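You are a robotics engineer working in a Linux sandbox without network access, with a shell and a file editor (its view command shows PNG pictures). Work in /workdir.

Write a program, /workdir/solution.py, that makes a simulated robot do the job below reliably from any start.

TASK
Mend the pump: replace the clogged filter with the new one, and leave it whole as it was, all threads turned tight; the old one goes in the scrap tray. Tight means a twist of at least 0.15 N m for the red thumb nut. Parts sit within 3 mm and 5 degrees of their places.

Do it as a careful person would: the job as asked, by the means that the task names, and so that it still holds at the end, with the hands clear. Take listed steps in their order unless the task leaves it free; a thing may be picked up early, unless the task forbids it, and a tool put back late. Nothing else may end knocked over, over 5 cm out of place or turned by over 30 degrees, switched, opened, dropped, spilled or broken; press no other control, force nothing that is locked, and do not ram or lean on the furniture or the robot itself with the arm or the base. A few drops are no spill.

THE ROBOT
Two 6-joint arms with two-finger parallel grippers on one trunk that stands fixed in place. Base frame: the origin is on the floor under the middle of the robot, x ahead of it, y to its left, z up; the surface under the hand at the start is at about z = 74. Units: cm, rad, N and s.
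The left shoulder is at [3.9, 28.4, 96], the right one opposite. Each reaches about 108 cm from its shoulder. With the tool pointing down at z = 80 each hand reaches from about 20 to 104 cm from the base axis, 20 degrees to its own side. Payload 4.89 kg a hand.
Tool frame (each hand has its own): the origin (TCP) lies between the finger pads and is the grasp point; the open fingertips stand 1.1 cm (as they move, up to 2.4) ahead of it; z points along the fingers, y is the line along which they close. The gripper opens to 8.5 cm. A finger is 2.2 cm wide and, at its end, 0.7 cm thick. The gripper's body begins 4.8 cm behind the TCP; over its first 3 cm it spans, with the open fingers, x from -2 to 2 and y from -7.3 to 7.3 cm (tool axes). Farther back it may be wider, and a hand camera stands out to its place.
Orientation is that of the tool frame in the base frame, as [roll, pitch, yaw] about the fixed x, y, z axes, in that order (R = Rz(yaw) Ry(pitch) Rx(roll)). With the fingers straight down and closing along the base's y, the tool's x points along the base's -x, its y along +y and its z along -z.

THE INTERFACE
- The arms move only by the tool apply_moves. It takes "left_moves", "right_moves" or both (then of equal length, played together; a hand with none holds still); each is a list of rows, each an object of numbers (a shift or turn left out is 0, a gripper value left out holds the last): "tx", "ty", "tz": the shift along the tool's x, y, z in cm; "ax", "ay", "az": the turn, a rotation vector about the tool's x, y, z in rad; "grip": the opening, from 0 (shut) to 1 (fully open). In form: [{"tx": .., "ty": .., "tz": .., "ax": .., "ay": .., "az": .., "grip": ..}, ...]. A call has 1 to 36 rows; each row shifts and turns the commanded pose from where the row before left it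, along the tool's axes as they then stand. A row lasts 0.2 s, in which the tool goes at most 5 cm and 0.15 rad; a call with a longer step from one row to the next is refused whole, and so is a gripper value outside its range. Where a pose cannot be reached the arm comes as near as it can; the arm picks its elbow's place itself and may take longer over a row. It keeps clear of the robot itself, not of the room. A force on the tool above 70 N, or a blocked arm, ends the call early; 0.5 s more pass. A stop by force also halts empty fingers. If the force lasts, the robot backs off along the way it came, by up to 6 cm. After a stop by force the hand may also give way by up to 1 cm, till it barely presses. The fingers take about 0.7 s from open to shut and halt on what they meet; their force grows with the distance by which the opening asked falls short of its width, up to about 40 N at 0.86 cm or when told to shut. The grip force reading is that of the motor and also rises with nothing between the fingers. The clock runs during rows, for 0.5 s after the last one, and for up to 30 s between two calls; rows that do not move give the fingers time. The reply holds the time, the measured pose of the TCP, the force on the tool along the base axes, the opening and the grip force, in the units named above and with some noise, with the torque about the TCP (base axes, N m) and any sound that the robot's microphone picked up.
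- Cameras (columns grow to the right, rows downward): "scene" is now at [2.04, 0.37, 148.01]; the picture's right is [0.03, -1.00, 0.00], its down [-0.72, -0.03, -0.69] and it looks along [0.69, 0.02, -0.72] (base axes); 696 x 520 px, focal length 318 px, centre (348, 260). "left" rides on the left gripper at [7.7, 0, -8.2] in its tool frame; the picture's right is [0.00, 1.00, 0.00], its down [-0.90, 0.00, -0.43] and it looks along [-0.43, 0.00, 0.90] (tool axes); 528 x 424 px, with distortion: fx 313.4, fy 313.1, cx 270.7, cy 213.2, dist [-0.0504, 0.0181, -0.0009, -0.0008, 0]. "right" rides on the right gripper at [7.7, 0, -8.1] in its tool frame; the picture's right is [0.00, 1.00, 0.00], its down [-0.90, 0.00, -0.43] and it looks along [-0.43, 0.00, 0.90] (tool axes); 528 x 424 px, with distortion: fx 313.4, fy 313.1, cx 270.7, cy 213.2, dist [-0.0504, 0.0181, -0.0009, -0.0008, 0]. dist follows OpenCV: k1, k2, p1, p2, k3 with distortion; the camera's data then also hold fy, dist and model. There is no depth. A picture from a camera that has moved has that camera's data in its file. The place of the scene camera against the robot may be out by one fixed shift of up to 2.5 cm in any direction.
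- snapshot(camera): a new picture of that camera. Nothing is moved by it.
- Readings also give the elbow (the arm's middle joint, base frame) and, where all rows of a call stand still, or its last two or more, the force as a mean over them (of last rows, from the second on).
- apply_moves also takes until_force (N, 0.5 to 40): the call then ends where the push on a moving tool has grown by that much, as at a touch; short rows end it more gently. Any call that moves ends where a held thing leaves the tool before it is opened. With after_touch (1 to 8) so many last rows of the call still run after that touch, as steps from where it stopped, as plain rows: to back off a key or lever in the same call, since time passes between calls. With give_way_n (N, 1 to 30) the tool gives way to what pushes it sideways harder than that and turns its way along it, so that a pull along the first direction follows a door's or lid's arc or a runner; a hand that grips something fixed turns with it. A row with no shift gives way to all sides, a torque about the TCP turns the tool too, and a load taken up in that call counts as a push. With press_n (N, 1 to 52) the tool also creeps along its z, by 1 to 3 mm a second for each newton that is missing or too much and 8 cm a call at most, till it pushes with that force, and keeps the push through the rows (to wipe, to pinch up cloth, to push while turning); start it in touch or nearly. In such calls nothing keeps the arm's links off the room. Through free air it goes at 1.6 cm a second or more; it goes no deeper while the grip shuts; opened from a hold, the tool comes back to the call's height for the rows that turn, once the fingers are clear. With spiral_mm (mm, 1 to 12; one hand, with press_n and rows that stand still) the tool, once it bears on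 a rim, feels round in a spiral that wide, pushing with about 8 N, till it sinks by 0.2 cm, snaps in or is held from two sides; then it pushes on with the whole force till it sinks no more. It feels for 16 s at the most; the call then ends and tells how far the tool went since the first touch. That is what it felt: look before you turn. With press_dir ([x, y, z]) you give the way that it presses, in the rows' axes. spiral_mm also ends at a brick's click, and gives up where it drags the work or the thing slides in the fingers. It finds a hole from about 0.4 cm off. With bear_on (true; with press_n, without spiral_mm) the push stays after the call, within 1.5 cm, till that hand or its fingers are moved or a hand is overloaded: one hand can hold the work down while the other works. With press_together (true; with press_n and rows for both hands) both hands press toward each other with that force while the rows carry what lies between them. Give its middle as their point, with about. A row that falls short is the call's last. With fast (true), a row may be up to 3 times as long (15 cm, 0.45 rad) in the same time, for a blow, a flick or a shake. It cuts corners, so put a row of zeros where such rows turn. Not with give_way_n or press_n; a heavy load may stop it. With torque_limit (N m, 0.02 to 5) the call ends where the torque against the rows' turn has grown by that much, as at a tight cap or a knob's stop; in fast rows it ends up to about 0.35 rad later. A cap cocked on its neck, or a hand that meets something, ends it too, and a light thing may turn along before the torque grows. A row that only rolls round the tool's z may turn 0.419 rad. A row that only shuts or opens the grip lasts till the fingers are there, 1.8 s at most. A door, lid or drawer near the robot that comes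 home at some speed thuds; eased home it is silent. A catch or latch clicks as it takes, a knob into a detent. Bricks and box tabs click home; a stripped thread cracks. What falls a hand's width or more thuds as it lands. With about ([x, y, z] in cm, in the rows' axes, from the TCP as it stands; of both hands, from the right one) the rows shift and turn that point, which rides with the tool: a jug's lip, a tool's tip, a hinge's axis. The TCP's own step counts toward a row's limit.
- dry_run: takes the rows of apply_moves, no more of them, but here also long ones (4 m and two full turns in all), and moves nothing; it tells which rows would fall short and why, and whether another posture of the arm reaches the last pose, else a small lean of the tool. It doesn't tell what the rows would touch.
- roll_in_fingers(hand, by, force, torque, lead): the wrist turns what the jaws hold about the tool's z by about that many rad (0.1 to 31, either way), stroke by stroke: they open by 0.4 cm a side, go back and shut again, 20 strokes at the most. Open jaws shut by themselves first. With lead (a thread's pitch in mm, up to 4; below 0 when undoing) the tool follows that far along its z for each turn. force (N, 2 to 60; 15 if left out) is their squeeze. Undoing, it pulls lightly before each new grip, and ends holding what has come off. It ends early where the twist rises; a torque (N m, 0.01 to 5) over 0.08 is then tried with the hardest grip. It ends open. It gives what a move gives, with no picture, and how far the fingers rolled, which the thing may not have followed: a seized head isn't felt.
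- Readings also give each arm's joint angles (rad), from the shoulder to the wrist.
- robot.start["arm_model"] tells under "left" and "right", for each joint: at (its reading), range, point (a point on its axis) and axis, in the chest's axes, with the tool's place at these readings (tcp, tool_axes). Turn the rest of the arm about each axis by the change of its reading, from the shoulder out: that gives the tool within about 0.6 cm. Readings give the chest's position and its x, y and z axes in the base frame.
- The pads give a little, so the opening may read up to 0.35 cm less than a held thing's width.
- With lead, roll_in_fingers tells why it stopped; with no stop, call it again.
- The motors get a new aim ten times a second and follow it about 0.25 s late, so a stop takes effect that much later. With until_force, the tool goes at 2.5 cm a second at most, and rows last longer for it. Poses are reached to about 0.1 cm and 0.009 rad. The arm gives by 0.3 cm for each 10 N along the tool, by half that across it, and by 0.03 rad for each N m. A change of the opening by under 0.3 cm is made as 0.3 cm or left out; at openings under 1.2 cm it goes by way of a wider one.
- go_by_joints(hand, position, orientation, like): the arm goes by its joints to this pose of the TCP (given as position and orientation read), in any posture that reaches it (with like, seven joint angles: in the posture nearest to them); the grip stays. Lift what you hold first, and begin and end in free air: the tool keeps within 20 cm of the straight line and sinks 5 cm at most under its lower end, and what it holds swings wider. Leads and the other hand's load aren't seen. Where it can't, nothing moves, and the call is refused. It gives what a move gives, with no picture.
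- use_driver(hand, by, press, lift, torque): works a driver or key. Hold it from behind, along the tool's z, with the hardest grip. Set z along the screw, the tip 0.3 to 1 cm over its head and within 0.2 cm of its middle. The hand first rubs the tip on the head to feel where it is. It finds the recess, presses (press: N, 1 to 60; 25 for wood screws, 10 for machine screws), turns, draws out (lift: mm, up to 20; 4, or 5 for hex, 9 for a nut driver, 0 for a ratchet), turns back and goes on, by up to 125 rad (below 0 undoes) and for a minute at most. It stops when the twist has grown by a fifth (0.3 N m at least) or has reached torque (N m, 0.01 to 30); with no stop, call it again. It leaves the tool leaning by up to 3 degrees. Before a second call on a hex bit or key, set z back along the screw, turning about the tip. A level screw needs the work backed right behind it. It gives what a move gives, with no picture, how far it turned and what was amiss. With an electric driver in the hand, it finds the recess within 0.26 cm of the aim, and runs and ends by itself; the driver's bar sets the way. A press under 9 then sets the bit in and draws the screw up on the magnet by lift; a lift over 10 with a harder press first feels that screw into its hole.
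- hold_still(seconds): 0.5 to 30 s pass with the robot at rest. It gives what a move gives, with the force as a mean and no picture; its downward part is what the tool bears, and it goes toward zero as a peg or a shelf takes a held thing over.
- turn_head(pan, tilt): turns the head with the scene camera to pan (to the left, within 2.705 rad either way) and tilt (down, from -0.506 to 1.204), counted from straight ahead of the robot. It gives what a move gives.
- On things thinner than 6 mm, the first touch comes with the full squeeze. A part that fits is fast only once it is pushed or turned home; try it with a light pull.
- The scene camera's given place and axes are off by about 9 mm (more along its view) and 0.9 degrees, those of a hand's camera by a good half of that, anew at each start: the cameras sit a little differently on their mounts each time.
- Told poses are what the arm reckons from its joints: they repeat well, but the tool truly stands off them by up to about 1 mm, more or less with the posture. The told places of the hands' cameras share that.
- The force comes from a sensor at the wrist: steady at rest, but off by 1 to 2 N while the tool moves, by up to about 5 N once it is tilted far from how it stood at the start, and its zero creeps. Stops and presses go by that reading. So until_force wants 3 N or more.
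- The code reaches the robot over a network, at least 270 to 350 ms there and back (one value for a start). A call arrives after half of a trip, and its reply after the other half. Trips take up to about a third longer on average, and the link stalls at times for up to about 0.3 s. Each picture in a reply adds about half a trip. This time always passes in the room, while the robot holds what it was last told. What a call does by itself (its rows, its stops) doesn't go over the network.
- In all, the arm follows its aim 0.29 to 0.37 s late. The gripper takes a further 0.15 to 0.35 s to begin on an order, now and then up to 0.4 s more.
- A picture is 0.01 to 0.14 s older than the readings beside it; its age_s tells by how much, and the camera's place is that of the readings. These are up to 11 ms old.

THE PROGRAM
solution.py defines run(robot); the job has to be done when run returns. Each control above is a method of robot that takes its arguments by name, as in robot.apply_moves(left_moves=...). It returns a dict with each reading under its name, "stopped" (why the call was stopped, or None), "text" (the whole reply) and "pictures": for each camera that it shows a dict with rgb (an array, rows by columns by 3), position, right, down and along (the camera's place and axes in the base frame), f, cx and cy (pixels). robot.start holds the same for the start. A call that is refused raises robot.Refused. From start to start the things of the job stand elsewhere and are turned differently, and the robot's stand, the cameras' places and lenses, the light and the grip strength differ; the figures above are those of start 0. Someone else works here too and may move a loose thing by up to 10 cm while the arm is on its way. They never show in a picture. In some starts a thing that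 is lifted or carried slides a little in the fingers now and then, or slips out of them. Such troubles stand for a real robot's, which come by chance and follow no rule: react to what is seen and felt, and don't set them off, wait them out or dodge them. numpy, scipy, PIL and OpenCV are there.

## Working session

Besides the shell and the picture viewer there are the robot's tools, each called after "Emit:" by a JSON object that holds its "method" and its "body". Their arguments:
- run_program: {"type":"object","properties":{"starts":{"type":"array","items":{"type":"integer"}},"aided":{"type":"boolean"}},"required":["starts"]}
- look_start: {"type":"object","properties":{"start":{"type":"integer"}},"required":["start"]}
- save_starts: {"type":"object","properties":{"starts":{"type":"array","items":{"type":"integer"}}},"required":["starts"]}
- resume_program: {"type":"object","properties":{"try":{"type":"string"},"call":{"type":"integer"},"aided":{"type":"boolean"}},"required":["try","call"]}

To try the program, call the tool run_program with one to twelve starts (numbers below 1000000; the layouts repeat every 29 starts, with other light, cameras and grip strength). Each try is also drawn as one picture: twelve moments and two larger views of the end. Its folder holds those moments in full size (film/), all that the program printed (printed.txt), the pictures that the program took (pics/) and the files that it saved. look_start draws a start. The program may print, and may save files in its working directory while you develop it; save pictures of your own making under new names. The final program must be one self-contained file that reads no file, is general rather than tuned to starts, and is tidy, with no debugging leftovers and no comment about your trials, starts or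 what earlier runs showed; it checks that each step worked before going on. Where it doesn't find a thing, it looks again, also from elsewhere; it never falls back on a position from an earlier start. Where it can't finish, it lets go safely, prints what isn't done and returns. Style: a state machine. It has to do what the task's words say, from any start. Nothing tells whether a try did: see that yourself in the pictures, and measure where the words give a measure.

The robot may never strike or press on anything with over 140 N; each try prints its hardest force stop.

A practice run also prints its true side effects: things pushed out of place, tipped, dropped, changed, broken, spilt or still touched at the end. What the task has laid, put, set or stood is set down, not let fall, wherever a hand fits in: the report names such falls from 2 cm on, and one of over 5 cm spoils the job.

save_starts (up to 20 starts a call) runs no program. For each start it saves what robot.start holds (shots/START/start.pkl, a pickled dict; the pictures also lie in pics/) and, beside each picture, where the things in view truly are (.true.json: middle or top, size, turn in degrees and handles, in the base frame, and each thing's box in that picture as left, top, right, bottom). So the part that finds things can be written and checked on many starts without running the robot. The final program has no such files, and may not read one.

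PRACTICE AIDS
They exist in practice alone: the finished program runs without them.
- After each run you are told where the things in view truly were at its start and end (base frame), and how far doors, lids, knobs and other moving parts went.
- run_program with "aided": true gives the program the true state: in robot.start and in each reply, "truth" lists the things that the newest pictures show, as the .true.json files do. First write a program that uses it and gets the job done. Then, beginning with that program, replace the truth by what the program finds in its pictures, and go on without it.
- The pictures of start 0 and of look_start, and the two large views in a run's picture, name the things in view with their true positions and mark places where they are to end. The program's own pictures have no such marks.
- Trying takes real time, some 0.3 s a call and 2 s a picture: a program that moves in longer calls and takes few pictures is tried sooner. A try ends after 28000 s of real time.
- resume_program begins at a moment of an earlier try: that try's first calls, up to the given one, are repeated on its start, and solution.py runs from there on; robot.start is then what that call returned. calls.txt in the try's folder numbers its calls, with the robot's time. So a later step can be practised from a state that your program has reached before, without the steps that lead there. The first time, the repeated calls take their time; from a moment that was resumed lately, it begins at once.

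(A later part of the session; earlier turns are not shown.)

View /workdir/v/a.png

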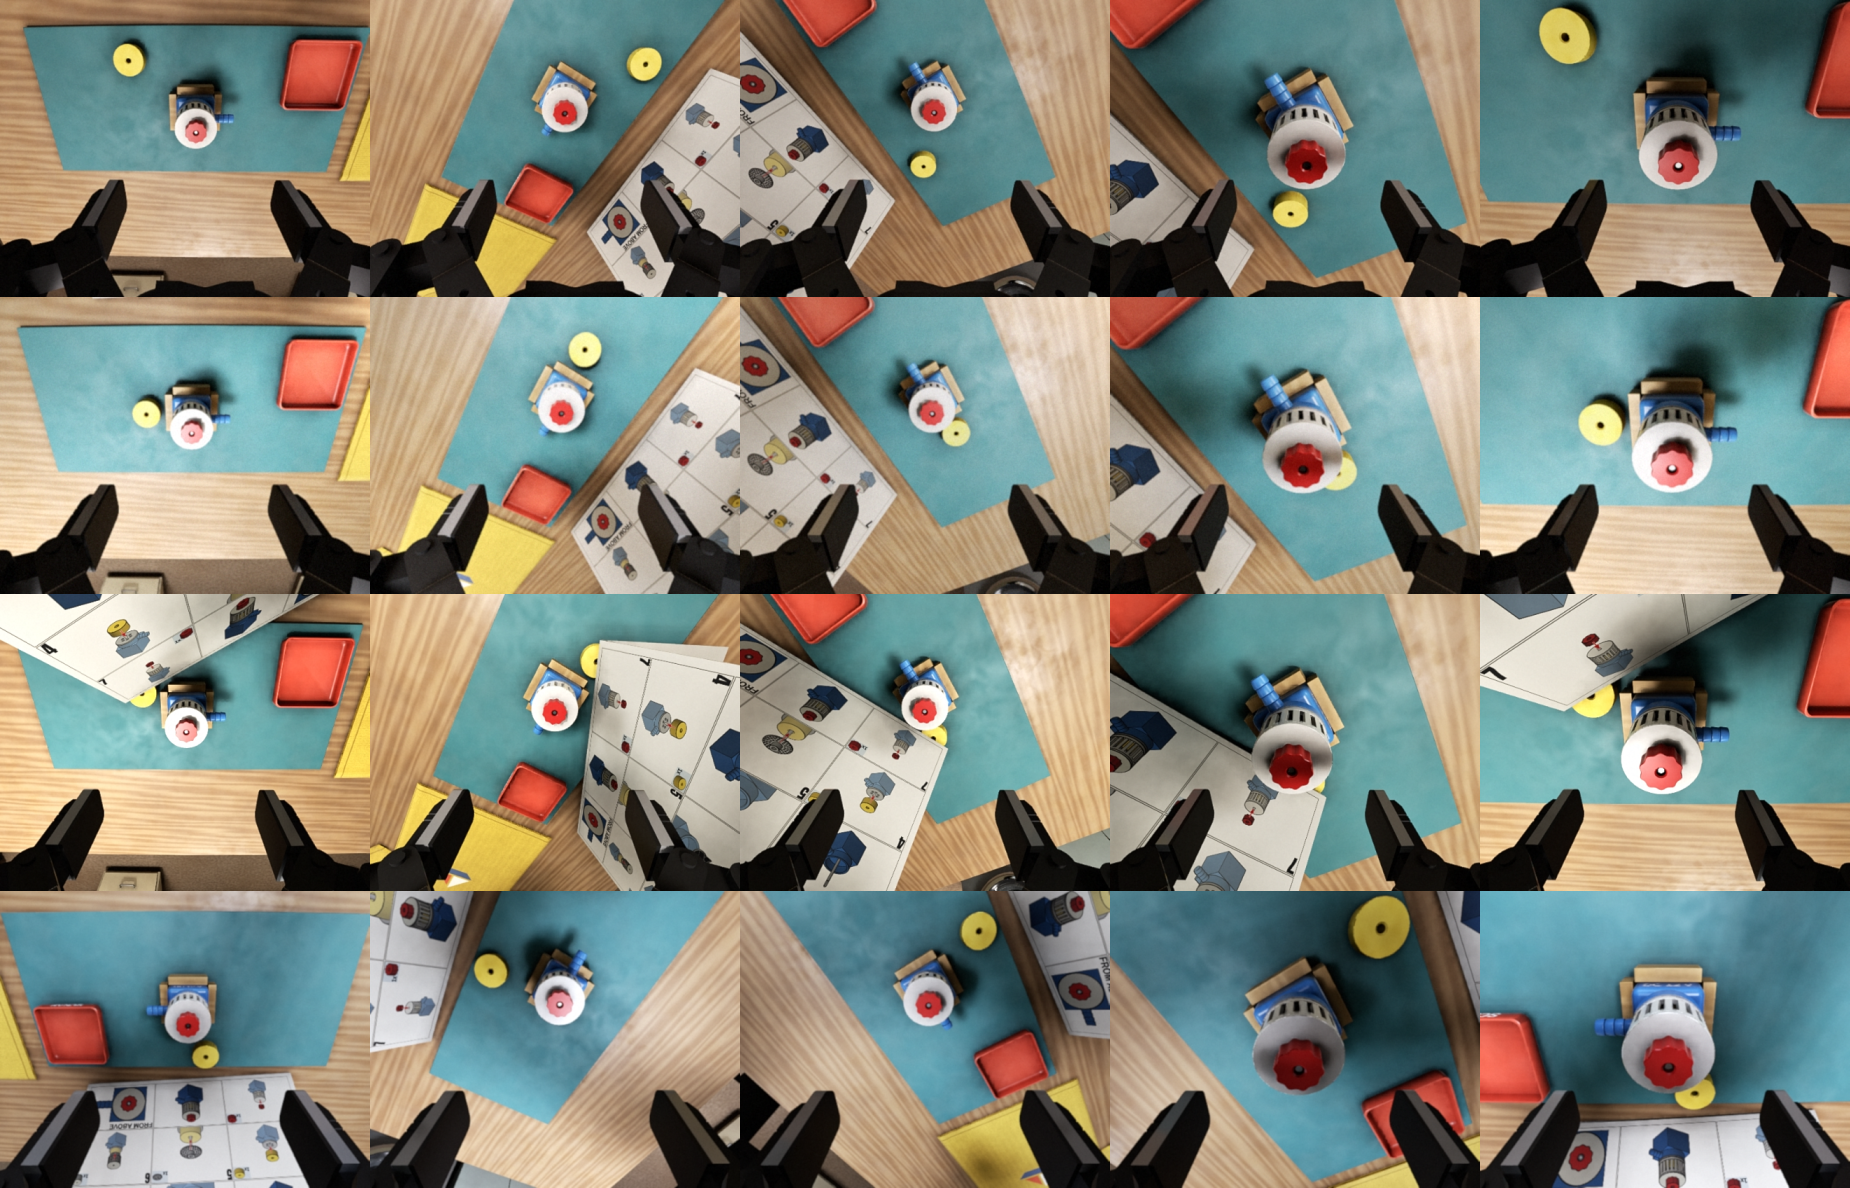

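```bash
cd /workdir; mkdir -p src; cat > src/00_head.py <<'E'
"""Mend the bath pump: swap its clogged filter for the new one.

On the pump's upright rod lie, from the bottom, the filter, the metal screen, the strainer cage and
the red thumb nut. The program takes them off, parks the three that are kept on the board, sets the
clogged filter into the scrap tray, threads the new filter and the kept parts back on and tightens
the nut. It is a state machine (class Mender): each state checks its result and names the next one.
Lengths are in cm, in the base frame.
"""
from dataclasses import dataclass

import cv2
import numpy as np
from scipy.ndimage import gaussian_filter1d, map_coordinates, maximum_filter
from scipy.optimize import least_squares, minimize
from scipy.spatial import cKDTree
from scipy.spatial.transform import Rotation


# ---------------------------------------------------------------- the things of the job

@dataclass(frozen=True)
class Part:
    """A round part. Its place is the middle of its upper face; heights count from its foot."""
    name: str
    colour: str
    radius: float
    face: float           # height of the upper face
    height: float
    seat: float           # height of its foot above the board when it sits in the pump
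    width: float = 0.0    # across the place where it is gripped
    squeeze: float = 0.0  # how much narrower the fingers are asked to be
    tips: float = 0.0     # height of the fingertips in the grip
    bore: float = 0.0     # height at which the rod enters its bore
    lobes: float = 0.0    # how far its ten lobes stand out from the mean radius


NUT = Part("thumb nut", "red", 1.38, 1.4, 1.4, 10.7, width=2.95, squeeze=0.5, tips=0.35, lobes=0.07)
CAGE = Part("strainer cage", "plain", 2.88, 3.7, 3.7, 7.0, width=5.85, squeeze=0.45, tips=1.5, bore=3.4)
SCREEN = Part("metal screen", "metal", 2.38, 0.15, 1.15, 9.2, width=1.5, squeeze=0.5, tips=0.4)
OLD = Part("clogged filter", "brown", 2.38, 2.2, 2.2, 7.0, width=4.75, squeeze=1.1, tips=0.45)
NEW = Part("new filter", "yellow", 2.38, 2.2, 2.2, 7.0, width=4.75, squeeze=1.1, tips=0.45)
PLATE = Part("intake plate", "metal", 2.9, 0.8, 0.8, 6.2)

ROD_TOP = 11.8        # above the board
BOARD_THICK = 0.9
TRAY_SIDE, TRAY_RIM, TRAY_FLOOR = 11.0, 2.2, 0.4
PITCH = 0.1

UP = np.array([0.0, 0.0, 1.0])
DOWN = np.diag([-1.0, 1.0, -1.0])


def turned(vector):
    return Rotation.from_rotvec(vector).as_matrix()


def upright(yaw):
    """The tool's axes with the fingers straight down."""
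    return turned(yaw * UP) @ DOWN


def unit(vector):
    return vector / np.linalg.norm(vector, axis=-1, keepdims=True)


def at_height(point, z):
    return np.array([point[0], point[1], z])


def apart(a, b):
    """The level distance between two places."""
    return float(np.hypot(a[0] - b[0], a[1] - b[1]))


def spokes(count):
    """Level unit vectors, evenly round."""
    angles = np.arange(count) * 2 * np.pi / count
    return np.stack([np.cos(angles), np.sin(angles), np.zeros(count)], axis=1)


def level_grid(middle, reach, cell):
    """A square of level points about middle, indexed [x, y]."""
    steps = np.arange(-round(reach / cell), round(reach / cell) + 1) * cell
    x, y = np.meshgrid(steps, steps, indexing="ij")
    return np.asarray(middle) + np.stack([x, y, np.zeros_like(x)], axis=-1)


def tip_lead(opening):
    """How far the fingertips stand ahead of the TCP; the fingers swing on links 5.7 cm long."""
    return np.sqrt(5.715 ** 2 - (opening / 2 - 0.6) ** 2) - 3.295


E
cat > src/10_view.py <<'E'
# ---------------------------------------------------------------- pictures

class View:
    """A picture with its camera. mount_error (a turn and a shift, in the camera's axes) is shared
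    by all pictures of one camera, so that a calibration holds for the earlier ones too."""

    def __init__(self, picture, mount_error):
        self.rgb = np.asarray(picture["rgb"], np.float32)
        self.focal = np.array([picture["f"], picture.get("fy", picture["f"])], float)
        self.centre = np.array([picture["cx"], picture["cy"]], float)
        self.dist = np.array(picture.get("dist", np.zeros(5)), float)
        self.told_place = np.array(picture["position"], float)
        axes = np.column_stack([picture[key] for key in ("right", "down", "along")])
        self.told_axes = Rotation.from_matrix(axes).as_matrix()
        self.mount_error = mount_error
        self.masks = {}

    @property
    def place(self):
        return self.told_place + self.told_axes @ self.mount_error[3:]

    @property
    def axes(self):
        return self.told_axes @ turned(self.mount_error[:3])

    def project(self, points):
        """The pixels of points; those behind or far beside the camera land outside the picture."""
        local = (points - self.place) @ self.axes
        depth = np.maximum(local[..., 2], 1e-3)
        x, y = np.clip(local[..., 0] / depth, -2, 2), np.clip(local[..., 1] / depth, -2, 2)
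        k1, k2, p1, p2, k3 = self.dist
        r2 = x * x + y * y
        gain = 1 + r2 * (k1 + r2 * (k2 + r2 * k3))
        u = x * gain + 2 * p1 * x * y + p2 * (r2 + 2 * x * x)
        v = y * gain + 2 * p2 * x * y + p1 * (r2 + 2 * y * y)
        return np.stack([u, v], axis=-1) * self.focal + self.centre

    def rays(self, pixels):
        flat = (np.reshape(pixels, (-1, 1, 2)) - self.centre) / self.focal
        flat = cv2.undistortPoints(flat, np.eye(3), self.dist)[:, 0]
        return np.column_stack([flat, np.ones(len(flat))]) @ self.axes.T

    def on_plane(self, pixels, point, normal=UP):
        """Where the rays of pixels meet a plane."""
        rays = self.rays(pixels)
        return self.place + rays * ((point - self.place) @ normal / (rays @ normal))[:, None]

    def pixel_size(self, point):
        return float(np.linalg.norm(point - self.place) / self.focal[0])

    def shows(self, points):
        pixels = self.project(points)
        return np.all((pixels >= 1) & (pixels <= np.array(self.rgb.shape[1::-1]) - 2), axis=-1)

    def sample(self, image, points):
        """The values of an image at points; outside it, those of its border."""
        pixels = self.project(points)
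        where = [pixels[..., 1], pixels[..., 0]]
        if image.ndim == 2:
            return map_coordinates(image, where, order=1, mode="nearest")
        return np.stack([map_coordinates(image[..., c], where, order=1, mode="nearest")
                         for c in range(image.shape[2])], axis=-1)

    def mask(self, colour):
        """1 where the picture has that colour, else 0."""
        if not self.masks:
            hsv = cv2.cvtColor(cv2.GaussianBlur(self.rgb, (0, 0), 0.8) / 255, cv2.COLOR_RGB2HSV)
            hue, value = hsv[..., 0], hsv[..., 2]
            vivid = hsv[..., 1] * value / (value + 0.08)
            self.masks = {
                "red": ((hue < 15) | (hue > 335)) & (vivid > 0.16),
                "brown": (hue > 20) & (hue < 52) & (vivid > 0.25),
                "yellow": (hue > 44) & (hue < 75) & (vivid > 0.22),
                "teal": (hue > 140) & (hue < 204) & (vivid > 0.08),
                "blue": (hue > 204) & (hue < 250) & (vivid > 0.35),
                "plain": vivid < 0.2,
                "metal": vivid < 0.3,
                "dark": value < 0.25,
                "vivid": vivid,
            }
        return self.masks[colour].astype(np.float32)

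    def share(self, colour, points):
        """For each point, 1 if it is seen in that colour."""
        return self.sample(self.mask(colour), points) * self.shows(points)


E
cat > dev/lib.py <<'E'
import glob,json,pickle,sys,os,time
exec(''.join(open(f).read() for f in sorted(glob.glob('/workdir/src/*.py'))))
np.set_printoptions(suppress=True,precision=3,linewidth=200)
def pic(path):
    c=json.load(open(path[:-4]+'.json')); c['rgb']=cv2.imread(path)[:,:,::-1]; return c
def pk(path):
    r=pickle.load(open(path,'rb')); return list(r['pictures'].values())[0], {t['name']:t for t in r.get('truth',[]) if 'centre' in t}
def shot(s):
    d=pickle.load(open(f'/workdir/shots/{s}/start.pkl','rb')); T={}
    for c in ('scene','left','right'):
        for t in json.load(open(f'/workdir/shots/{s}/pics/000_{c}.true.json'))['things']:
            if 'centre' in t: T[t['name']]=t
    return d,T
def save(ims,cols,name='a'):
    h=max(i.shape[0] for i in ims); w=max(i.shape[1] for i in ims); rows=-(-len(ims)//cols)
    M=np.zeros((rows*h,cols*w,3),np.uint8)
    for k,im in enumerate(ims): M[k//cols*h:k//cols*h+im.shape[0],k%cols*w:k%cols*w+im.shape[1]]=np.clip(im,0,255)
    cv2.imwrite(f'/workdir/v/{name}.png',M[:,:,::-1])
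E
python3 - <<'E'
exec(open('dev/lib.py').read())
ims=[]
for f,c in [('007_start0/pics/073',[75.5,-2,87.6]),('007_start0/pics/099',[75.5,-2,93.1]),('007_start0/pics/126',[74.1,-14,75.05]),('007_start0/pics/138',[75.5,-2,92.6]),('007_start0/pics/149',[75.5,-2,81.9])]:
    v=View(pic(f'runs/{f}_right.png'),np.zeros(6))
    im=np.ascontiguousarray(v.sample(v.rgb,level_grid(c,3.6,0.02)))
    for r in (50,100,150): cv2.circle(im,(180,180),r,(0,255,0),1)
    ims.append(im)
save(ims,5)
E
```

```text
(no output)
```

View /workdir/v/a.png

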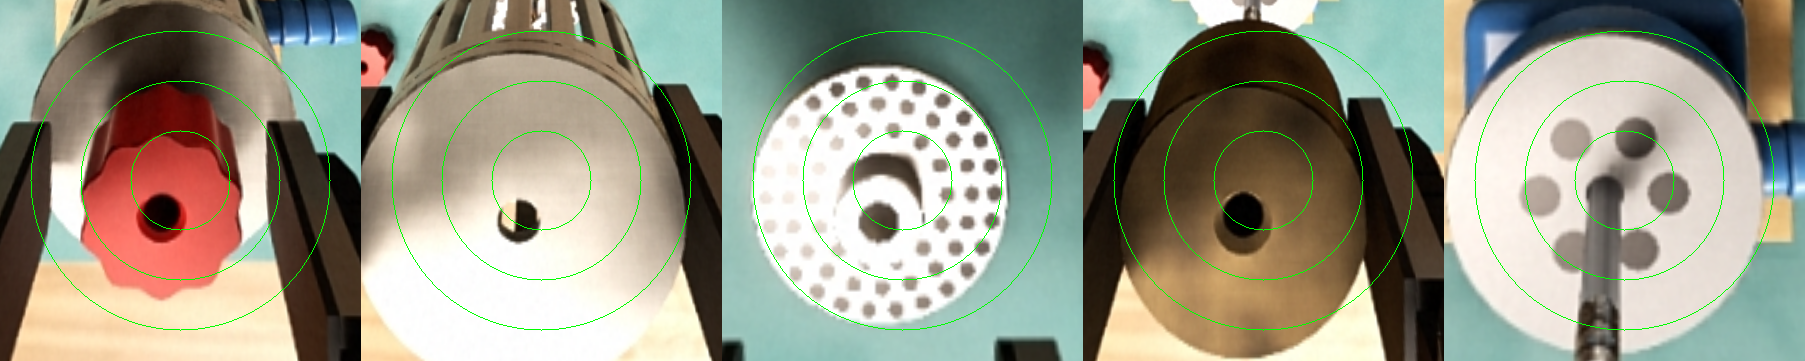

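```bash
cd /workdir; python3 - <<'E'
s=open('src/10_view.py').read()
s=s.replace('''        self.masks = {}

    @property
    def place''','''        self.tool = None
        self.clear = np.ones(self.rgb.shape[:2], np.float32)
        self.masks = {}
        shades = cv2.GaussianBlur(np.log(self.rgb + 30), (0, 0), 1.0)
        across, down = (cv2.Sobel(shades, -1, a, 1 - a) / 8 for a in (1, 0))
        self.edges = np.stack([(across * across).sum(2), (across * down).sum(2), (down * down).sum(2)], -1)

    def hide_fingers(self, place, axes, opening):
        """Note the pose of the hand that took the picture and blank out its fingers."""
        self.tool = (place, axes)
        tip, pad = tip_lead(opening), opening / 2
        boxes = [(1.15, pad, pad + 0.8, tip - 3.8, tip), (1.15, pad, pad + 1.5, tip - 4.5, tip - 1.2),
                 (1.9, pad + 0.4, pad + 3.2, -4.8, tip - 3.8), (1.9, 1.0, 7.3, -5.2, -4.2)]
        for half, inner, outer, back, front in boxes:
            for side in (-1, 1):
                corners = np.array([[x, side * y, z] for x in (-half, half) for y in (inner, outer)
                                    for z in (back, front)])
                outline = cv2.convexHull(self.project(place + corners @ axes.T).astype(np.int32))
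                cv2.fillConvexPoly(self.clear, outline, 0.0)

    @property
    def place''')
s=s.replace('''    def shows(self, points):
        pixels = self.project(points)
        return np.all((pixels >= 1) & (pixels <= np.array(self.rgb.shape[1::-1]) - 2), axis=-1)

    def sample(self, image, points):
        """The values of an image at points; outside it, those of its border."""
        pixels = self.project(points)
        where = [pixels[..., 1], pixels[..., 0]]
        if image.ndim == 2:
            return map_coordinates(image, where, order=1, mode="nearest")
        return np.stack([map_coordinates(image[..., c], where, order=1, mode="nearest")
                         for c in range(image.shape[2])], axis=-1)
''','''    def sample(self, image, points):
        return read(image, self.project(points))

    def shows(self, points):
        return self.sample(self.clear, points) > 0.99
''')
s=s.replace("return self.sample(self.mask(colour), points) * self.shows(points)","return self.sample(self.mask(colour) * self.clear, points)")
s=s.replace('''class View:''','''def read(image, pixels):
    """The values of an image between its pixels; 0 outside it."""
    if image.ndim == 3:
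        return np.stack([read(image[..., c], pixels) for c in range(image.shape[2])], axis=-1)
    return map_coordinates(image, [pixels[..., 1], pixels[..., 0]], order=1)


class View:''')
open('src/10_view.py','w').write(s)
E
cat > src/20_round.py <<'E'
# ---------------------------------------------------------------- finding round parts
# A rim's pose is six numbers: x, y, z, the x and y of its axis, and the turn of its lobes.

LEVEL, SHIFTED, FREE = (0, 1), (0, 1, 2), (0, 1, 2, 3, 4)


@dataclass
class Sighting:
    pose: np.ndarray
    support: float        # the share of the rim in view that lies on an edge
    in_view: float        # the share of the rim that is in view
    colour: float         # the share of the face that has the part's colour
    pixels: np.ndarray    # the edge found
    radii: np.ndarray     # the rim's radius at those pixels

    @property
    def place(self):
        return self.pose[:3].copy()

    @property
    def axis(self):
        return unit(np.array([self.pose[3], self.pose[4], 1.0]))

    @property
    def tilt(self):
        return float(np.arccos(self.axis[2]))

    @property
    def sure(self):
        return self.support > 0.6 and self.in_view > 0.4 and self.colour > 0.55


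def rim_points(part, poses, count, scale=1.0):
    poses = np.asarray(poses, float)[..., None, :]
    angles = np.arange(count) * 2 * np.pi / count
    axis = unit(np.concatenate([poses[..., 3:5], np.ones_like(poses[..., :1])], axis=-1))
    first = unit(np.cross([0.0, 1.0, 0.0], axis))
    out = first * np.cos(angles)[:, None] + np.cross(axis, first) * np.sin(angles)[:, None]
    radii = part.radius + part.lobes * np.cos(10 * (angles - poses[..., 5]))
    return poses[..., :3] + out * (scale * radii)[..., None]


def rim_pixels(view, part, poses, count):
    """The rim in the picture, and the directions across it."""
    pixels = view.project(rim_points(part, poses, count))
    along = unit(np.roll(pixels, -1, axis=-2) - np.roll(pixels, 1, axis=-2) + 1e-9)
    return pixels, along[..., ::-1] * [1, -1]


def rim_scores(view, part, poses):
    """For each pose, how well edges of the picture follow that rim (0 to 1)."""
    scores = []
    for some in np.array_split(poses, len(poses) // 4000 + 1):
        pixels, across = rim_pixels(view, part, some, 60 if part.lobes else 40)
        xx, xy, yy = np.moveaxis(read(view.edges * view.clear[..., None], pixels), -1, 0)
        crossing = xx * across[..., 0] ** 2 + 2 * xy * across[..., 0] * across[..., 1] + yy * across[..., 1] ** 2
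        edge = np.maximum(np.sqrt(abs(crossing)) - 2 * np.sqrt(abs(xx + yy - crossing)), 0)
        scores.append((edge / (edge + 0.06)).mean(axis=1))
    return np.concatenate(scores)


def nearest_edges(view, pixels, across, spread):
    """The edge next to each pixel, searched along across, and whether there is one."""
    steps = np.arange(-5, 5.01, 0.25)
    lines = pixels[:, None] + across[:, None] * steps[:, None]
    colours = read(view.rgb, lines)
    slope = np.linalg.norm(gaussian_filter1d(colours, 2.5, axis=1, order=1, mode="nearest"), axis=2) * 4
    peaks = (slope[:, 1:-1] >= slope[:, :-2]) & (slope[:, 1:-1] > slope[:, 2:])
    best = np.argmax(peaks * np.sqrt(slope[:, 1:-1]) * np.exp(-0.5 * (steps[1:-1] / spread) ** 2), axis=1) + 1
    rows = np.arange(len(pixels))
    before, top, after = slope[rows, best - 1], slope[rows, best], slope[rows, best + 1]
    offset = steps[best] + 0.25 * np.clip(0.5 * (before - after) / (before - 2 * top + after - 1e-9), -0.5, 0.5)
    in_view = read(view.clear, lines[:, 14:27]).min(axis=1) > 0.99
    strong = top > 1.5 + 0.015 * colours[rows, best].mean(axis=1)
    return pixels + across * offset[:, None], in_view & strong & peaks[rows, best - 1], in_view


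def fit_rim(view, part, pose, free=LEVEL):
    """Settle a nearly right pose on the picture's edges, changing only the numbers named in free."""
    pose, free, count = np.array(pose, float), list(free) + ([5] if part.lobes else []), 160

    def misfit(values):
        pose[free] = values
        return ((view.project(rim_points(part, pose, count)) - edge) * across).sum(axis=1)

    for spread in (2.5, 1.5, 1.2):
        pixels, across = rim_pixels(view, part, pose, count)
        edge, found, in_view = nearest_edges(view, pixels, across, spread)
        start = pose[free].copy()
        step = least_squares(lambda change: np.append(misfit(start + change) * found, change),
                             np.zeros(len(free)), loss="cauchy", f_scale=0.4, x_scale=0.05, max_nfev=15).x
        good = found & (abs(misfit(start + step)) < 0.9)
    face = np.concatenate([rim_points(part, pose, 24, scale) for scale in (0.55, 0.7, 0.85)])
    colour = view.share(part.colour, face).sum() / max(view.shows(face).sum(), 1)
    radii = np.linalg.norm(rim_points(part, pose, count) - pose[:3], axis=1)
    return Sighting(pose, good.sum() / max(in_view.sum(), 1), in_view.mean(), colour, edge[good], radii[good])


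def best_rims(view, part, poses, free, most=4):
    """Fits that start from the likeliest of many poses, the best first."""
    if part.lobes:
        poses = np.concatenate([poses + [0, 0, 0, 0, 0, turn] for turn in np.arange(4) * np.pi / 20])
    scores, fits = rim_scores(view, part, poses), []
    floor = max(0.15, 0.55 * scores.max())
    while len(fits) < most and scores.max() > floor:
        best = poses[np.argmax(scores)]
        fits.append(fit_rim(view, part, best, free))
        scores[np.linalg.norm((poses - best)[:, :5] * [1, 1, 1, 3, 3], axis=1) < 0.6] = 0
    merit = [fit.support + rim_scores(view, part, fit.pose[None])[0] for fit in fits]
    return [fits[i] for i in np.argsort(merit)[::-1]]


def level_rims(view, part, middle, reach, free=LEVEL, least_colour=0.5):
    """Fits of the part lying level within reach of middle, its face at the height of middle."""
    cell = float(np.clip(1.2 * view.pixel_size(middle), reach / 200, 0.25))
    grid = level_grid(middle, reach + part.radius, cell)
    distance = np.linalg.norm(level_grid(np.zeros(3), part.radius, cell), axis=-1) / part.radius
    ring = ((distance > 0.45) & (distance < 0.9)).astype(np.float32)
    coloured = cv2.filter2D(view.share(part.colour, grid), -1, ring / ring.sum())
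    shown = cv2.filter2D(view.shows(grid).astype(np.float32), -1, ring / ring.sum())
    places = grid[(coloured > least_colour * shown) & (shown > 0.3)
                  & (np.linalg.norm(grid - middle, axis=-1) <= reach)]
    if not len(places):
        return []
    return best_rims(view, part, np.column_stack([places, np.zeros_like(places)]), free)


def locate(view, part, middle, reach, free=LEVEL):
    """The part within reach of middle, or None."""
    return next((fit for fit in level_rims(view, part, middle, reach, free) if fit.sure), None)


def find_nut(view, z):
    """Roughly where the nut sits on the whole pump: red on a plain disc, with the board round it."""
    count, _, stats, middles = cv2.connectedComponentsWithStats((view.mask("red") * view.clear).astype(np.uint8))
    best, best_score = None, 0.0
    for blob in range(1, count):
        if view.rays(middles[blob])[0, 2] > -0.2:
            continue
        place = view.on_plane(middles[blob], z * UP)[0]
        depth = (place - view.place) @ view.axes[:, 2]
        if not 2.5 < stats[blob, cv2.CC_STAT_AREA] * (depth / view.focal[0]) ** 2 < 22:
            continue
        cage = view.share("plain", place - NUT.height * UP + 2.3 * spokes(24)).mean()
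        body = max(view.share("blue", place - drop * UP + 2.7 * spokes(24)).mean() for drop in (6, 7.5, 9))
        board = view.share("teal", place - 12 * UP + 10 * spokes(24)).mean()
        if cage > 0.4 and board > 0.15 and cage + body + board > best_score:
            best, best_score = place, cage + body + board
    return best


def calibrate(views, place, height_known):
    """Fit a hand camera's mount error, and the middle of the cage's top, to views of the whole pump
    from several sides. Returns that place, or None if the views do not agree."""
    mount, place = views[0].mount_error, np.array(place, float)
    height, spread = place[2], np.array([0.012] * 3 + [0.5] * 3 + [0.01 if height_known else 2.0])

    def misfit(values):
        mount[:] = values[:6]
        errors = [np.append(mount, values[8] - height) / spread * 0.3]
        for view, rise, fit in rims:
            middle = values[6:] + rise * UP
            radii = np.linalg.norm(view.on_plane(fit.pixels, middle) - middle, axis=1)
            error = (radii - fit.radii) / view.pixel_size(middle)
            errors.append(error - 0.8 * error.mean())  # blur and glare swell a rim all round
        return np.concatenate(errors)

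    for first in (True, False):
        rims = []
        for view in views:
            guess = find_nut(view, place[2] + 1.0) if first else place
            for part, rise in ((CAGE, 0.0), (NUT, NUT.face)):
                if guess is not None:
                    fit = locate(view, part, at_height(guess, place[2] + rise), 0.8 if first else 0.2, SHIFTED)
                    rims += [(view, rise, fit)] if fit else []
        if len({id(view) for view, _, _ in rims}) < max(2, len(views) - 2):
            return None
        result = least_squares(misfit, np.append(mount, place), loss="soft_l1", f_scale=0.5, x_scale="jac")
        errors, place = misfit(result.x), result.x[6:]
    return place if np.median(abs(errors)) < 0.6 else None


E
cat >> dev/lib.py <<'E'
def oldviews(s):
    m=np.zeros(6); V=[]
    for i in range(6):
        r=pickle.load(open(f'/workdir/runs/010_start{s}/v{i}.pkl','rb')); v=View(list(r['pictures'].values())[0],m); v.hide_fingers(*r['pose'],8.5); V.append(v)
    T={}
    for i in range(6): T.update(pk(f'/workdir/runs/010_start{s}/v{i}.pkl')[1])
    return V,T
def draw(v,part,fit,size=300):
    c=v.project(fit.place); r=part.radius/v.pixel_size(fit.place)*1.45; k=size/2/r
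    A=np.array([[k,0,size/2-k*c[0]],[0,k,size/2-k*c[1]]])
    im=cv2.warpAffine(v.rgb+(1-v.clear[...,None])*np.float32([0,0,50]),A,(size,size),flags=cv2.INTER_CUBIC)
    for p in v.project(rim_points(part,fit.pose,60)): cv2.circle(im,tuple(np.round(A@[*p,1]).astype(int)),1,(255,0,255),-1)
    for p in fit.pixels: cv2.circle(im,tuple(np.round(A@[*p,1]).astype(int)),1,(0,255,0),-1)
    return im
E
cat > dev/t1.py <<'E'
exec(open('/workdir/dev/lib.py').read())
ims=[]
for s in (16,20,21,28):
    V,T=oldviews(s); P=at_height(T['strainer cage']['centre'],85.6)
    t=time.time(); p=calibrate(V[:3],P+[1,1,0.5],False); print(s,'3 views',None if p is None else p-P,V[0].mount_error,round(time.time()-t,1))
    p=calibrate(V,p,False); print(s,'6 views',p-P,V[0].mount_error)
    p=calibrate(V,at_height(p,85.6),True); print(s,'known z',p-P,V[0].mount_error)
    for part,rise in ((CAGE,0),(NUT,1.4)):
        out=[]
        for i,v in enumerate(V):
            f=level_rims(v,part,p+rise*UP,0.3)[0]
            r=np.linalg.norm(v.on_plane(f.pixels,f.place)-f.place,axis=1)
            out.append(f'{(f.place-p)[0]:.2f},{(f.place-p)[1]:.2f} s{f.support:.2f} dr{np.mean(r-f.radii):.3f}')
            if i in (1,3,4) and s in(16,20): ims.append(draw(v,part,f))
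        print('  ',' | '.join(out))
save(ims,6)
E
python3 dev/t1.py
```

```text
16 3 views [0.003 0.065 0.012] [-0.008 -0.006 -0.003 -0.492  0.266 -0.445] 0.6
16 6 views [ 0.014  0.029 -1.477] [-0.005 -0.014  0.013 -0.326 -0.276  0.696]Traceback (most recent call last):
  File "/workdir/dev/t1.py", line 7, in <module>
    p=calibrate(V,at_height(p,85.6),True); print(s,'known z',p-P,V[0].mount_error)
                                                             ~^~
TypeError: unsupported operand type(s) for -: 'NoneType' and 'float'
```

View /workdir/v/a.png

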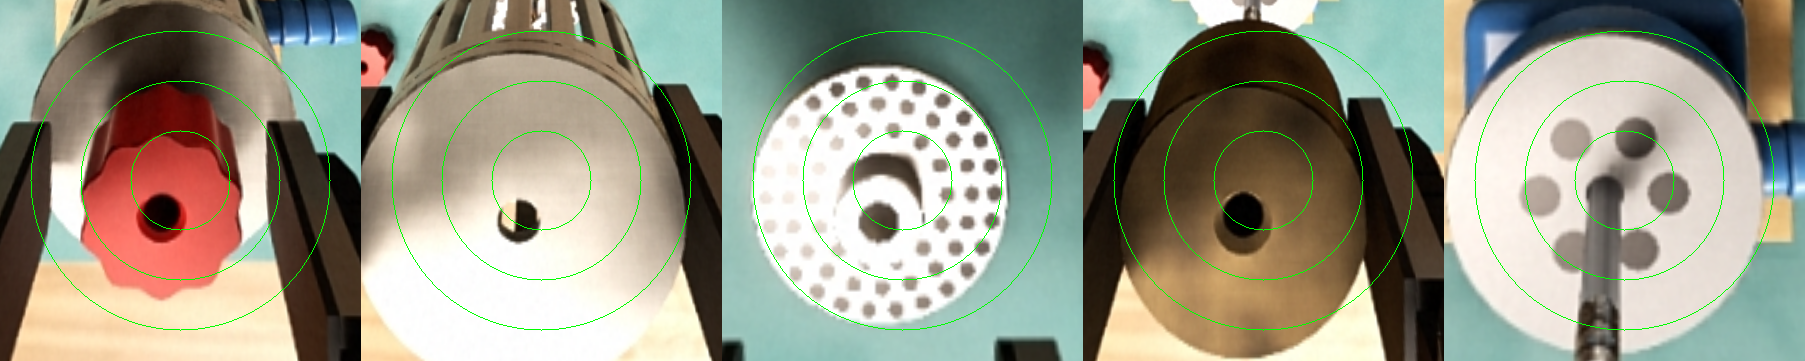

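```bash
cd /workdir; python3 - <<'E'
s=open('src/20_round.py').read()
s=s.replace('def calibrate(views, place, height_known):','def calibrate(views, place):')
s=s.replace('''Returns that place, or None if the views do not agree."""''','''Returns that place, or None if the views do not agree. How high the camera
    sits on an upright tool cannot be told in this way and is left as it is."""''')
s=s.replace('''    height, spread = place[2], np.array([0.012] * 3 + [0.5] * 3 + [0.01 if height_known else 2.0])
''','''    upward = UP @ views[0].told_axes
    height, spread = upward @ mount[3:], np.array([0.008] * 3 + [0.4] * 3 + [0.001])
''')
s=s.replace("errors = [np.append(mount, values[8] - height) / spread * 0.3]","errors = [np.append(mount, upward @ mount[3:] - height) / spread * 0.4] * 10")
open('src/20_round.py','w').write(s)
s=open('dev/t1.py').read()
s=s.replace(',False)',')').replace("p=calibrate(V,at_height(p,85.6),True)","V[0].mount_error[3:]+=(85.6-p[2])*UP@V[0].told_axes; p[2]=85.6")
open('dev/t1.py','w').write(s)
E
python3 dev/t1.py
```

```text
16 3 views [ 0.003  0.067 -0.553] [-0.006 -0.005 -0.003 -0.526  0.085  0.041] 0.7
16 6 views [ 0.014  0.028 -0.734] [-0.005 -0.013  0.011 -0.332  0.046  0.022]
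16 known z [0.014 0.028 0.   ] [-0.005 -0.013  0.011 -0.333  0.362 -0.64 ]
   -0.03,0.02 s1.00 dr0.046 | -0.08,0.07 s0.70 dr0.016 | -0.04,0.03 s0.65 dr0.029 | -0.03,-0.02 s0.74 dr0.012 | 0.02,0.02 s0.99 dr0.004 | 0.03,-0.02 s0.86 dr0.026
   -0.00,-0.00 s0.99 dr0.012 | -0.03,0.04 s0.84 dr0.025 | -0.01,0.02 s0.86 dr0.009 | -0.03,-0.00 s0.86 dr-0.010 | -0.00,0.00 s0.96 dr-0.008 | 0.01,-0.02 s0.84 dr0.003
20 3 views [-0.024  0.01  -0.126] [ 0.006  0.    -0.004 -0.24   0.084  0.04 ] 0.6
20 6 views [-0.022  0.014 -0.263] [ 0.008 -0.001 -0.007 -0.205  0.103  0.049]
20 known z [-0.022  0.014  0.   ] [ 0.008 -0.001 -0.007 -0.205  0.216 -0.188]
   -0.04,-0.01 s0.88 dr0.049 | -0.06,0.04 s0.61 dr0.027 | -0.04,-0.03 s0.68 dr0.034 | -0.02,0.01 s0.84 dr0.013 | 0.02,0.01 s0.99 dr0.004 | -0.03,0.00 s0.84 dr0.020
   -0.00,-0.00 s0.93 dr0.010 | 0.00,-0.00 s0.86 dr0.019 | -0.00,-0.01 s0.84 dr0.006 | 0.00,0.04 s0.86 dr0.005 | 0.01,-0.00 s0.94 dr-0.006 | -0.00,-0.03 s0.86 dr0.002
21 3 views [-0.002 -0.04   0.101] [-0.006  0.001  0.006  0.518 -0.333 -0.159] 0.7
21 6 views [ 0.015 -0.058  0.061] [-0.006 -0.005  0.011  0.663 -0.325 -0.155]
21 known z [ 0.015 -0.058  0.   ] [-0.006 -0.005  0.011  0.663 -0.351 -0.101]
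   0.03,0.05 s0.59 dr0.038 | 0.06,-0.02 s0.51 dr0.028 | -0.05,0.04 s0.59 dr0.029 | 0.04,0.04 s0.47 dr0.013 | 0.02,-0.01 s0.97 dr0.022 | 0.04,-0.01 s0.58 dr0.016
   -0.03,0.01 s0.97 dr0.014 | -0.02,0.04 s0.86 dr0.032 | -0.02,0.00 s0.89 dr0.018 | -0.01,0.01 s0.86 dr-0.004 | 0.00,-0.00 s0.93 dr-0.001 | -0.02,-0.00 s0.84 dr0.007
28 3 views [-0.049  0.036  1.576] [-0.002  0.016 -0.015 -0.238  0.622  0.296] 0.9
28 6 views [-0.045  0.017  1.541] [ 0.001  0.01  -0.008 -0.13   0.681  0.324]
28 known z [-0.045  0.017  0.   ] [ 0.001  0.01  -0.008 -0.131  0.018  1.715]
   0.11,0.01 s0.60 dr0.017 | 0.05,0.05 s0.56 dr0.030 | -0.08,-0.02 s0.54 dr0.018 | -0.02,-0.04 s0.75 dr-0.004 | 0.01,0.06 s0.57 dr0.008 | -0.03,0.02 s0.79 dr0.007
   -0.01,-0.01 s0.76 dr0.008 | -0.01,0.04 s0.94 dr0.018 | 0.02,0.00 s0.89 dr0.018 | 0.01,-0.01 s0.84 dr0.009 | 0.02,0.00 s0.84 dr0.010 | 0.01,-0.01 s0.83 dr0.000
```

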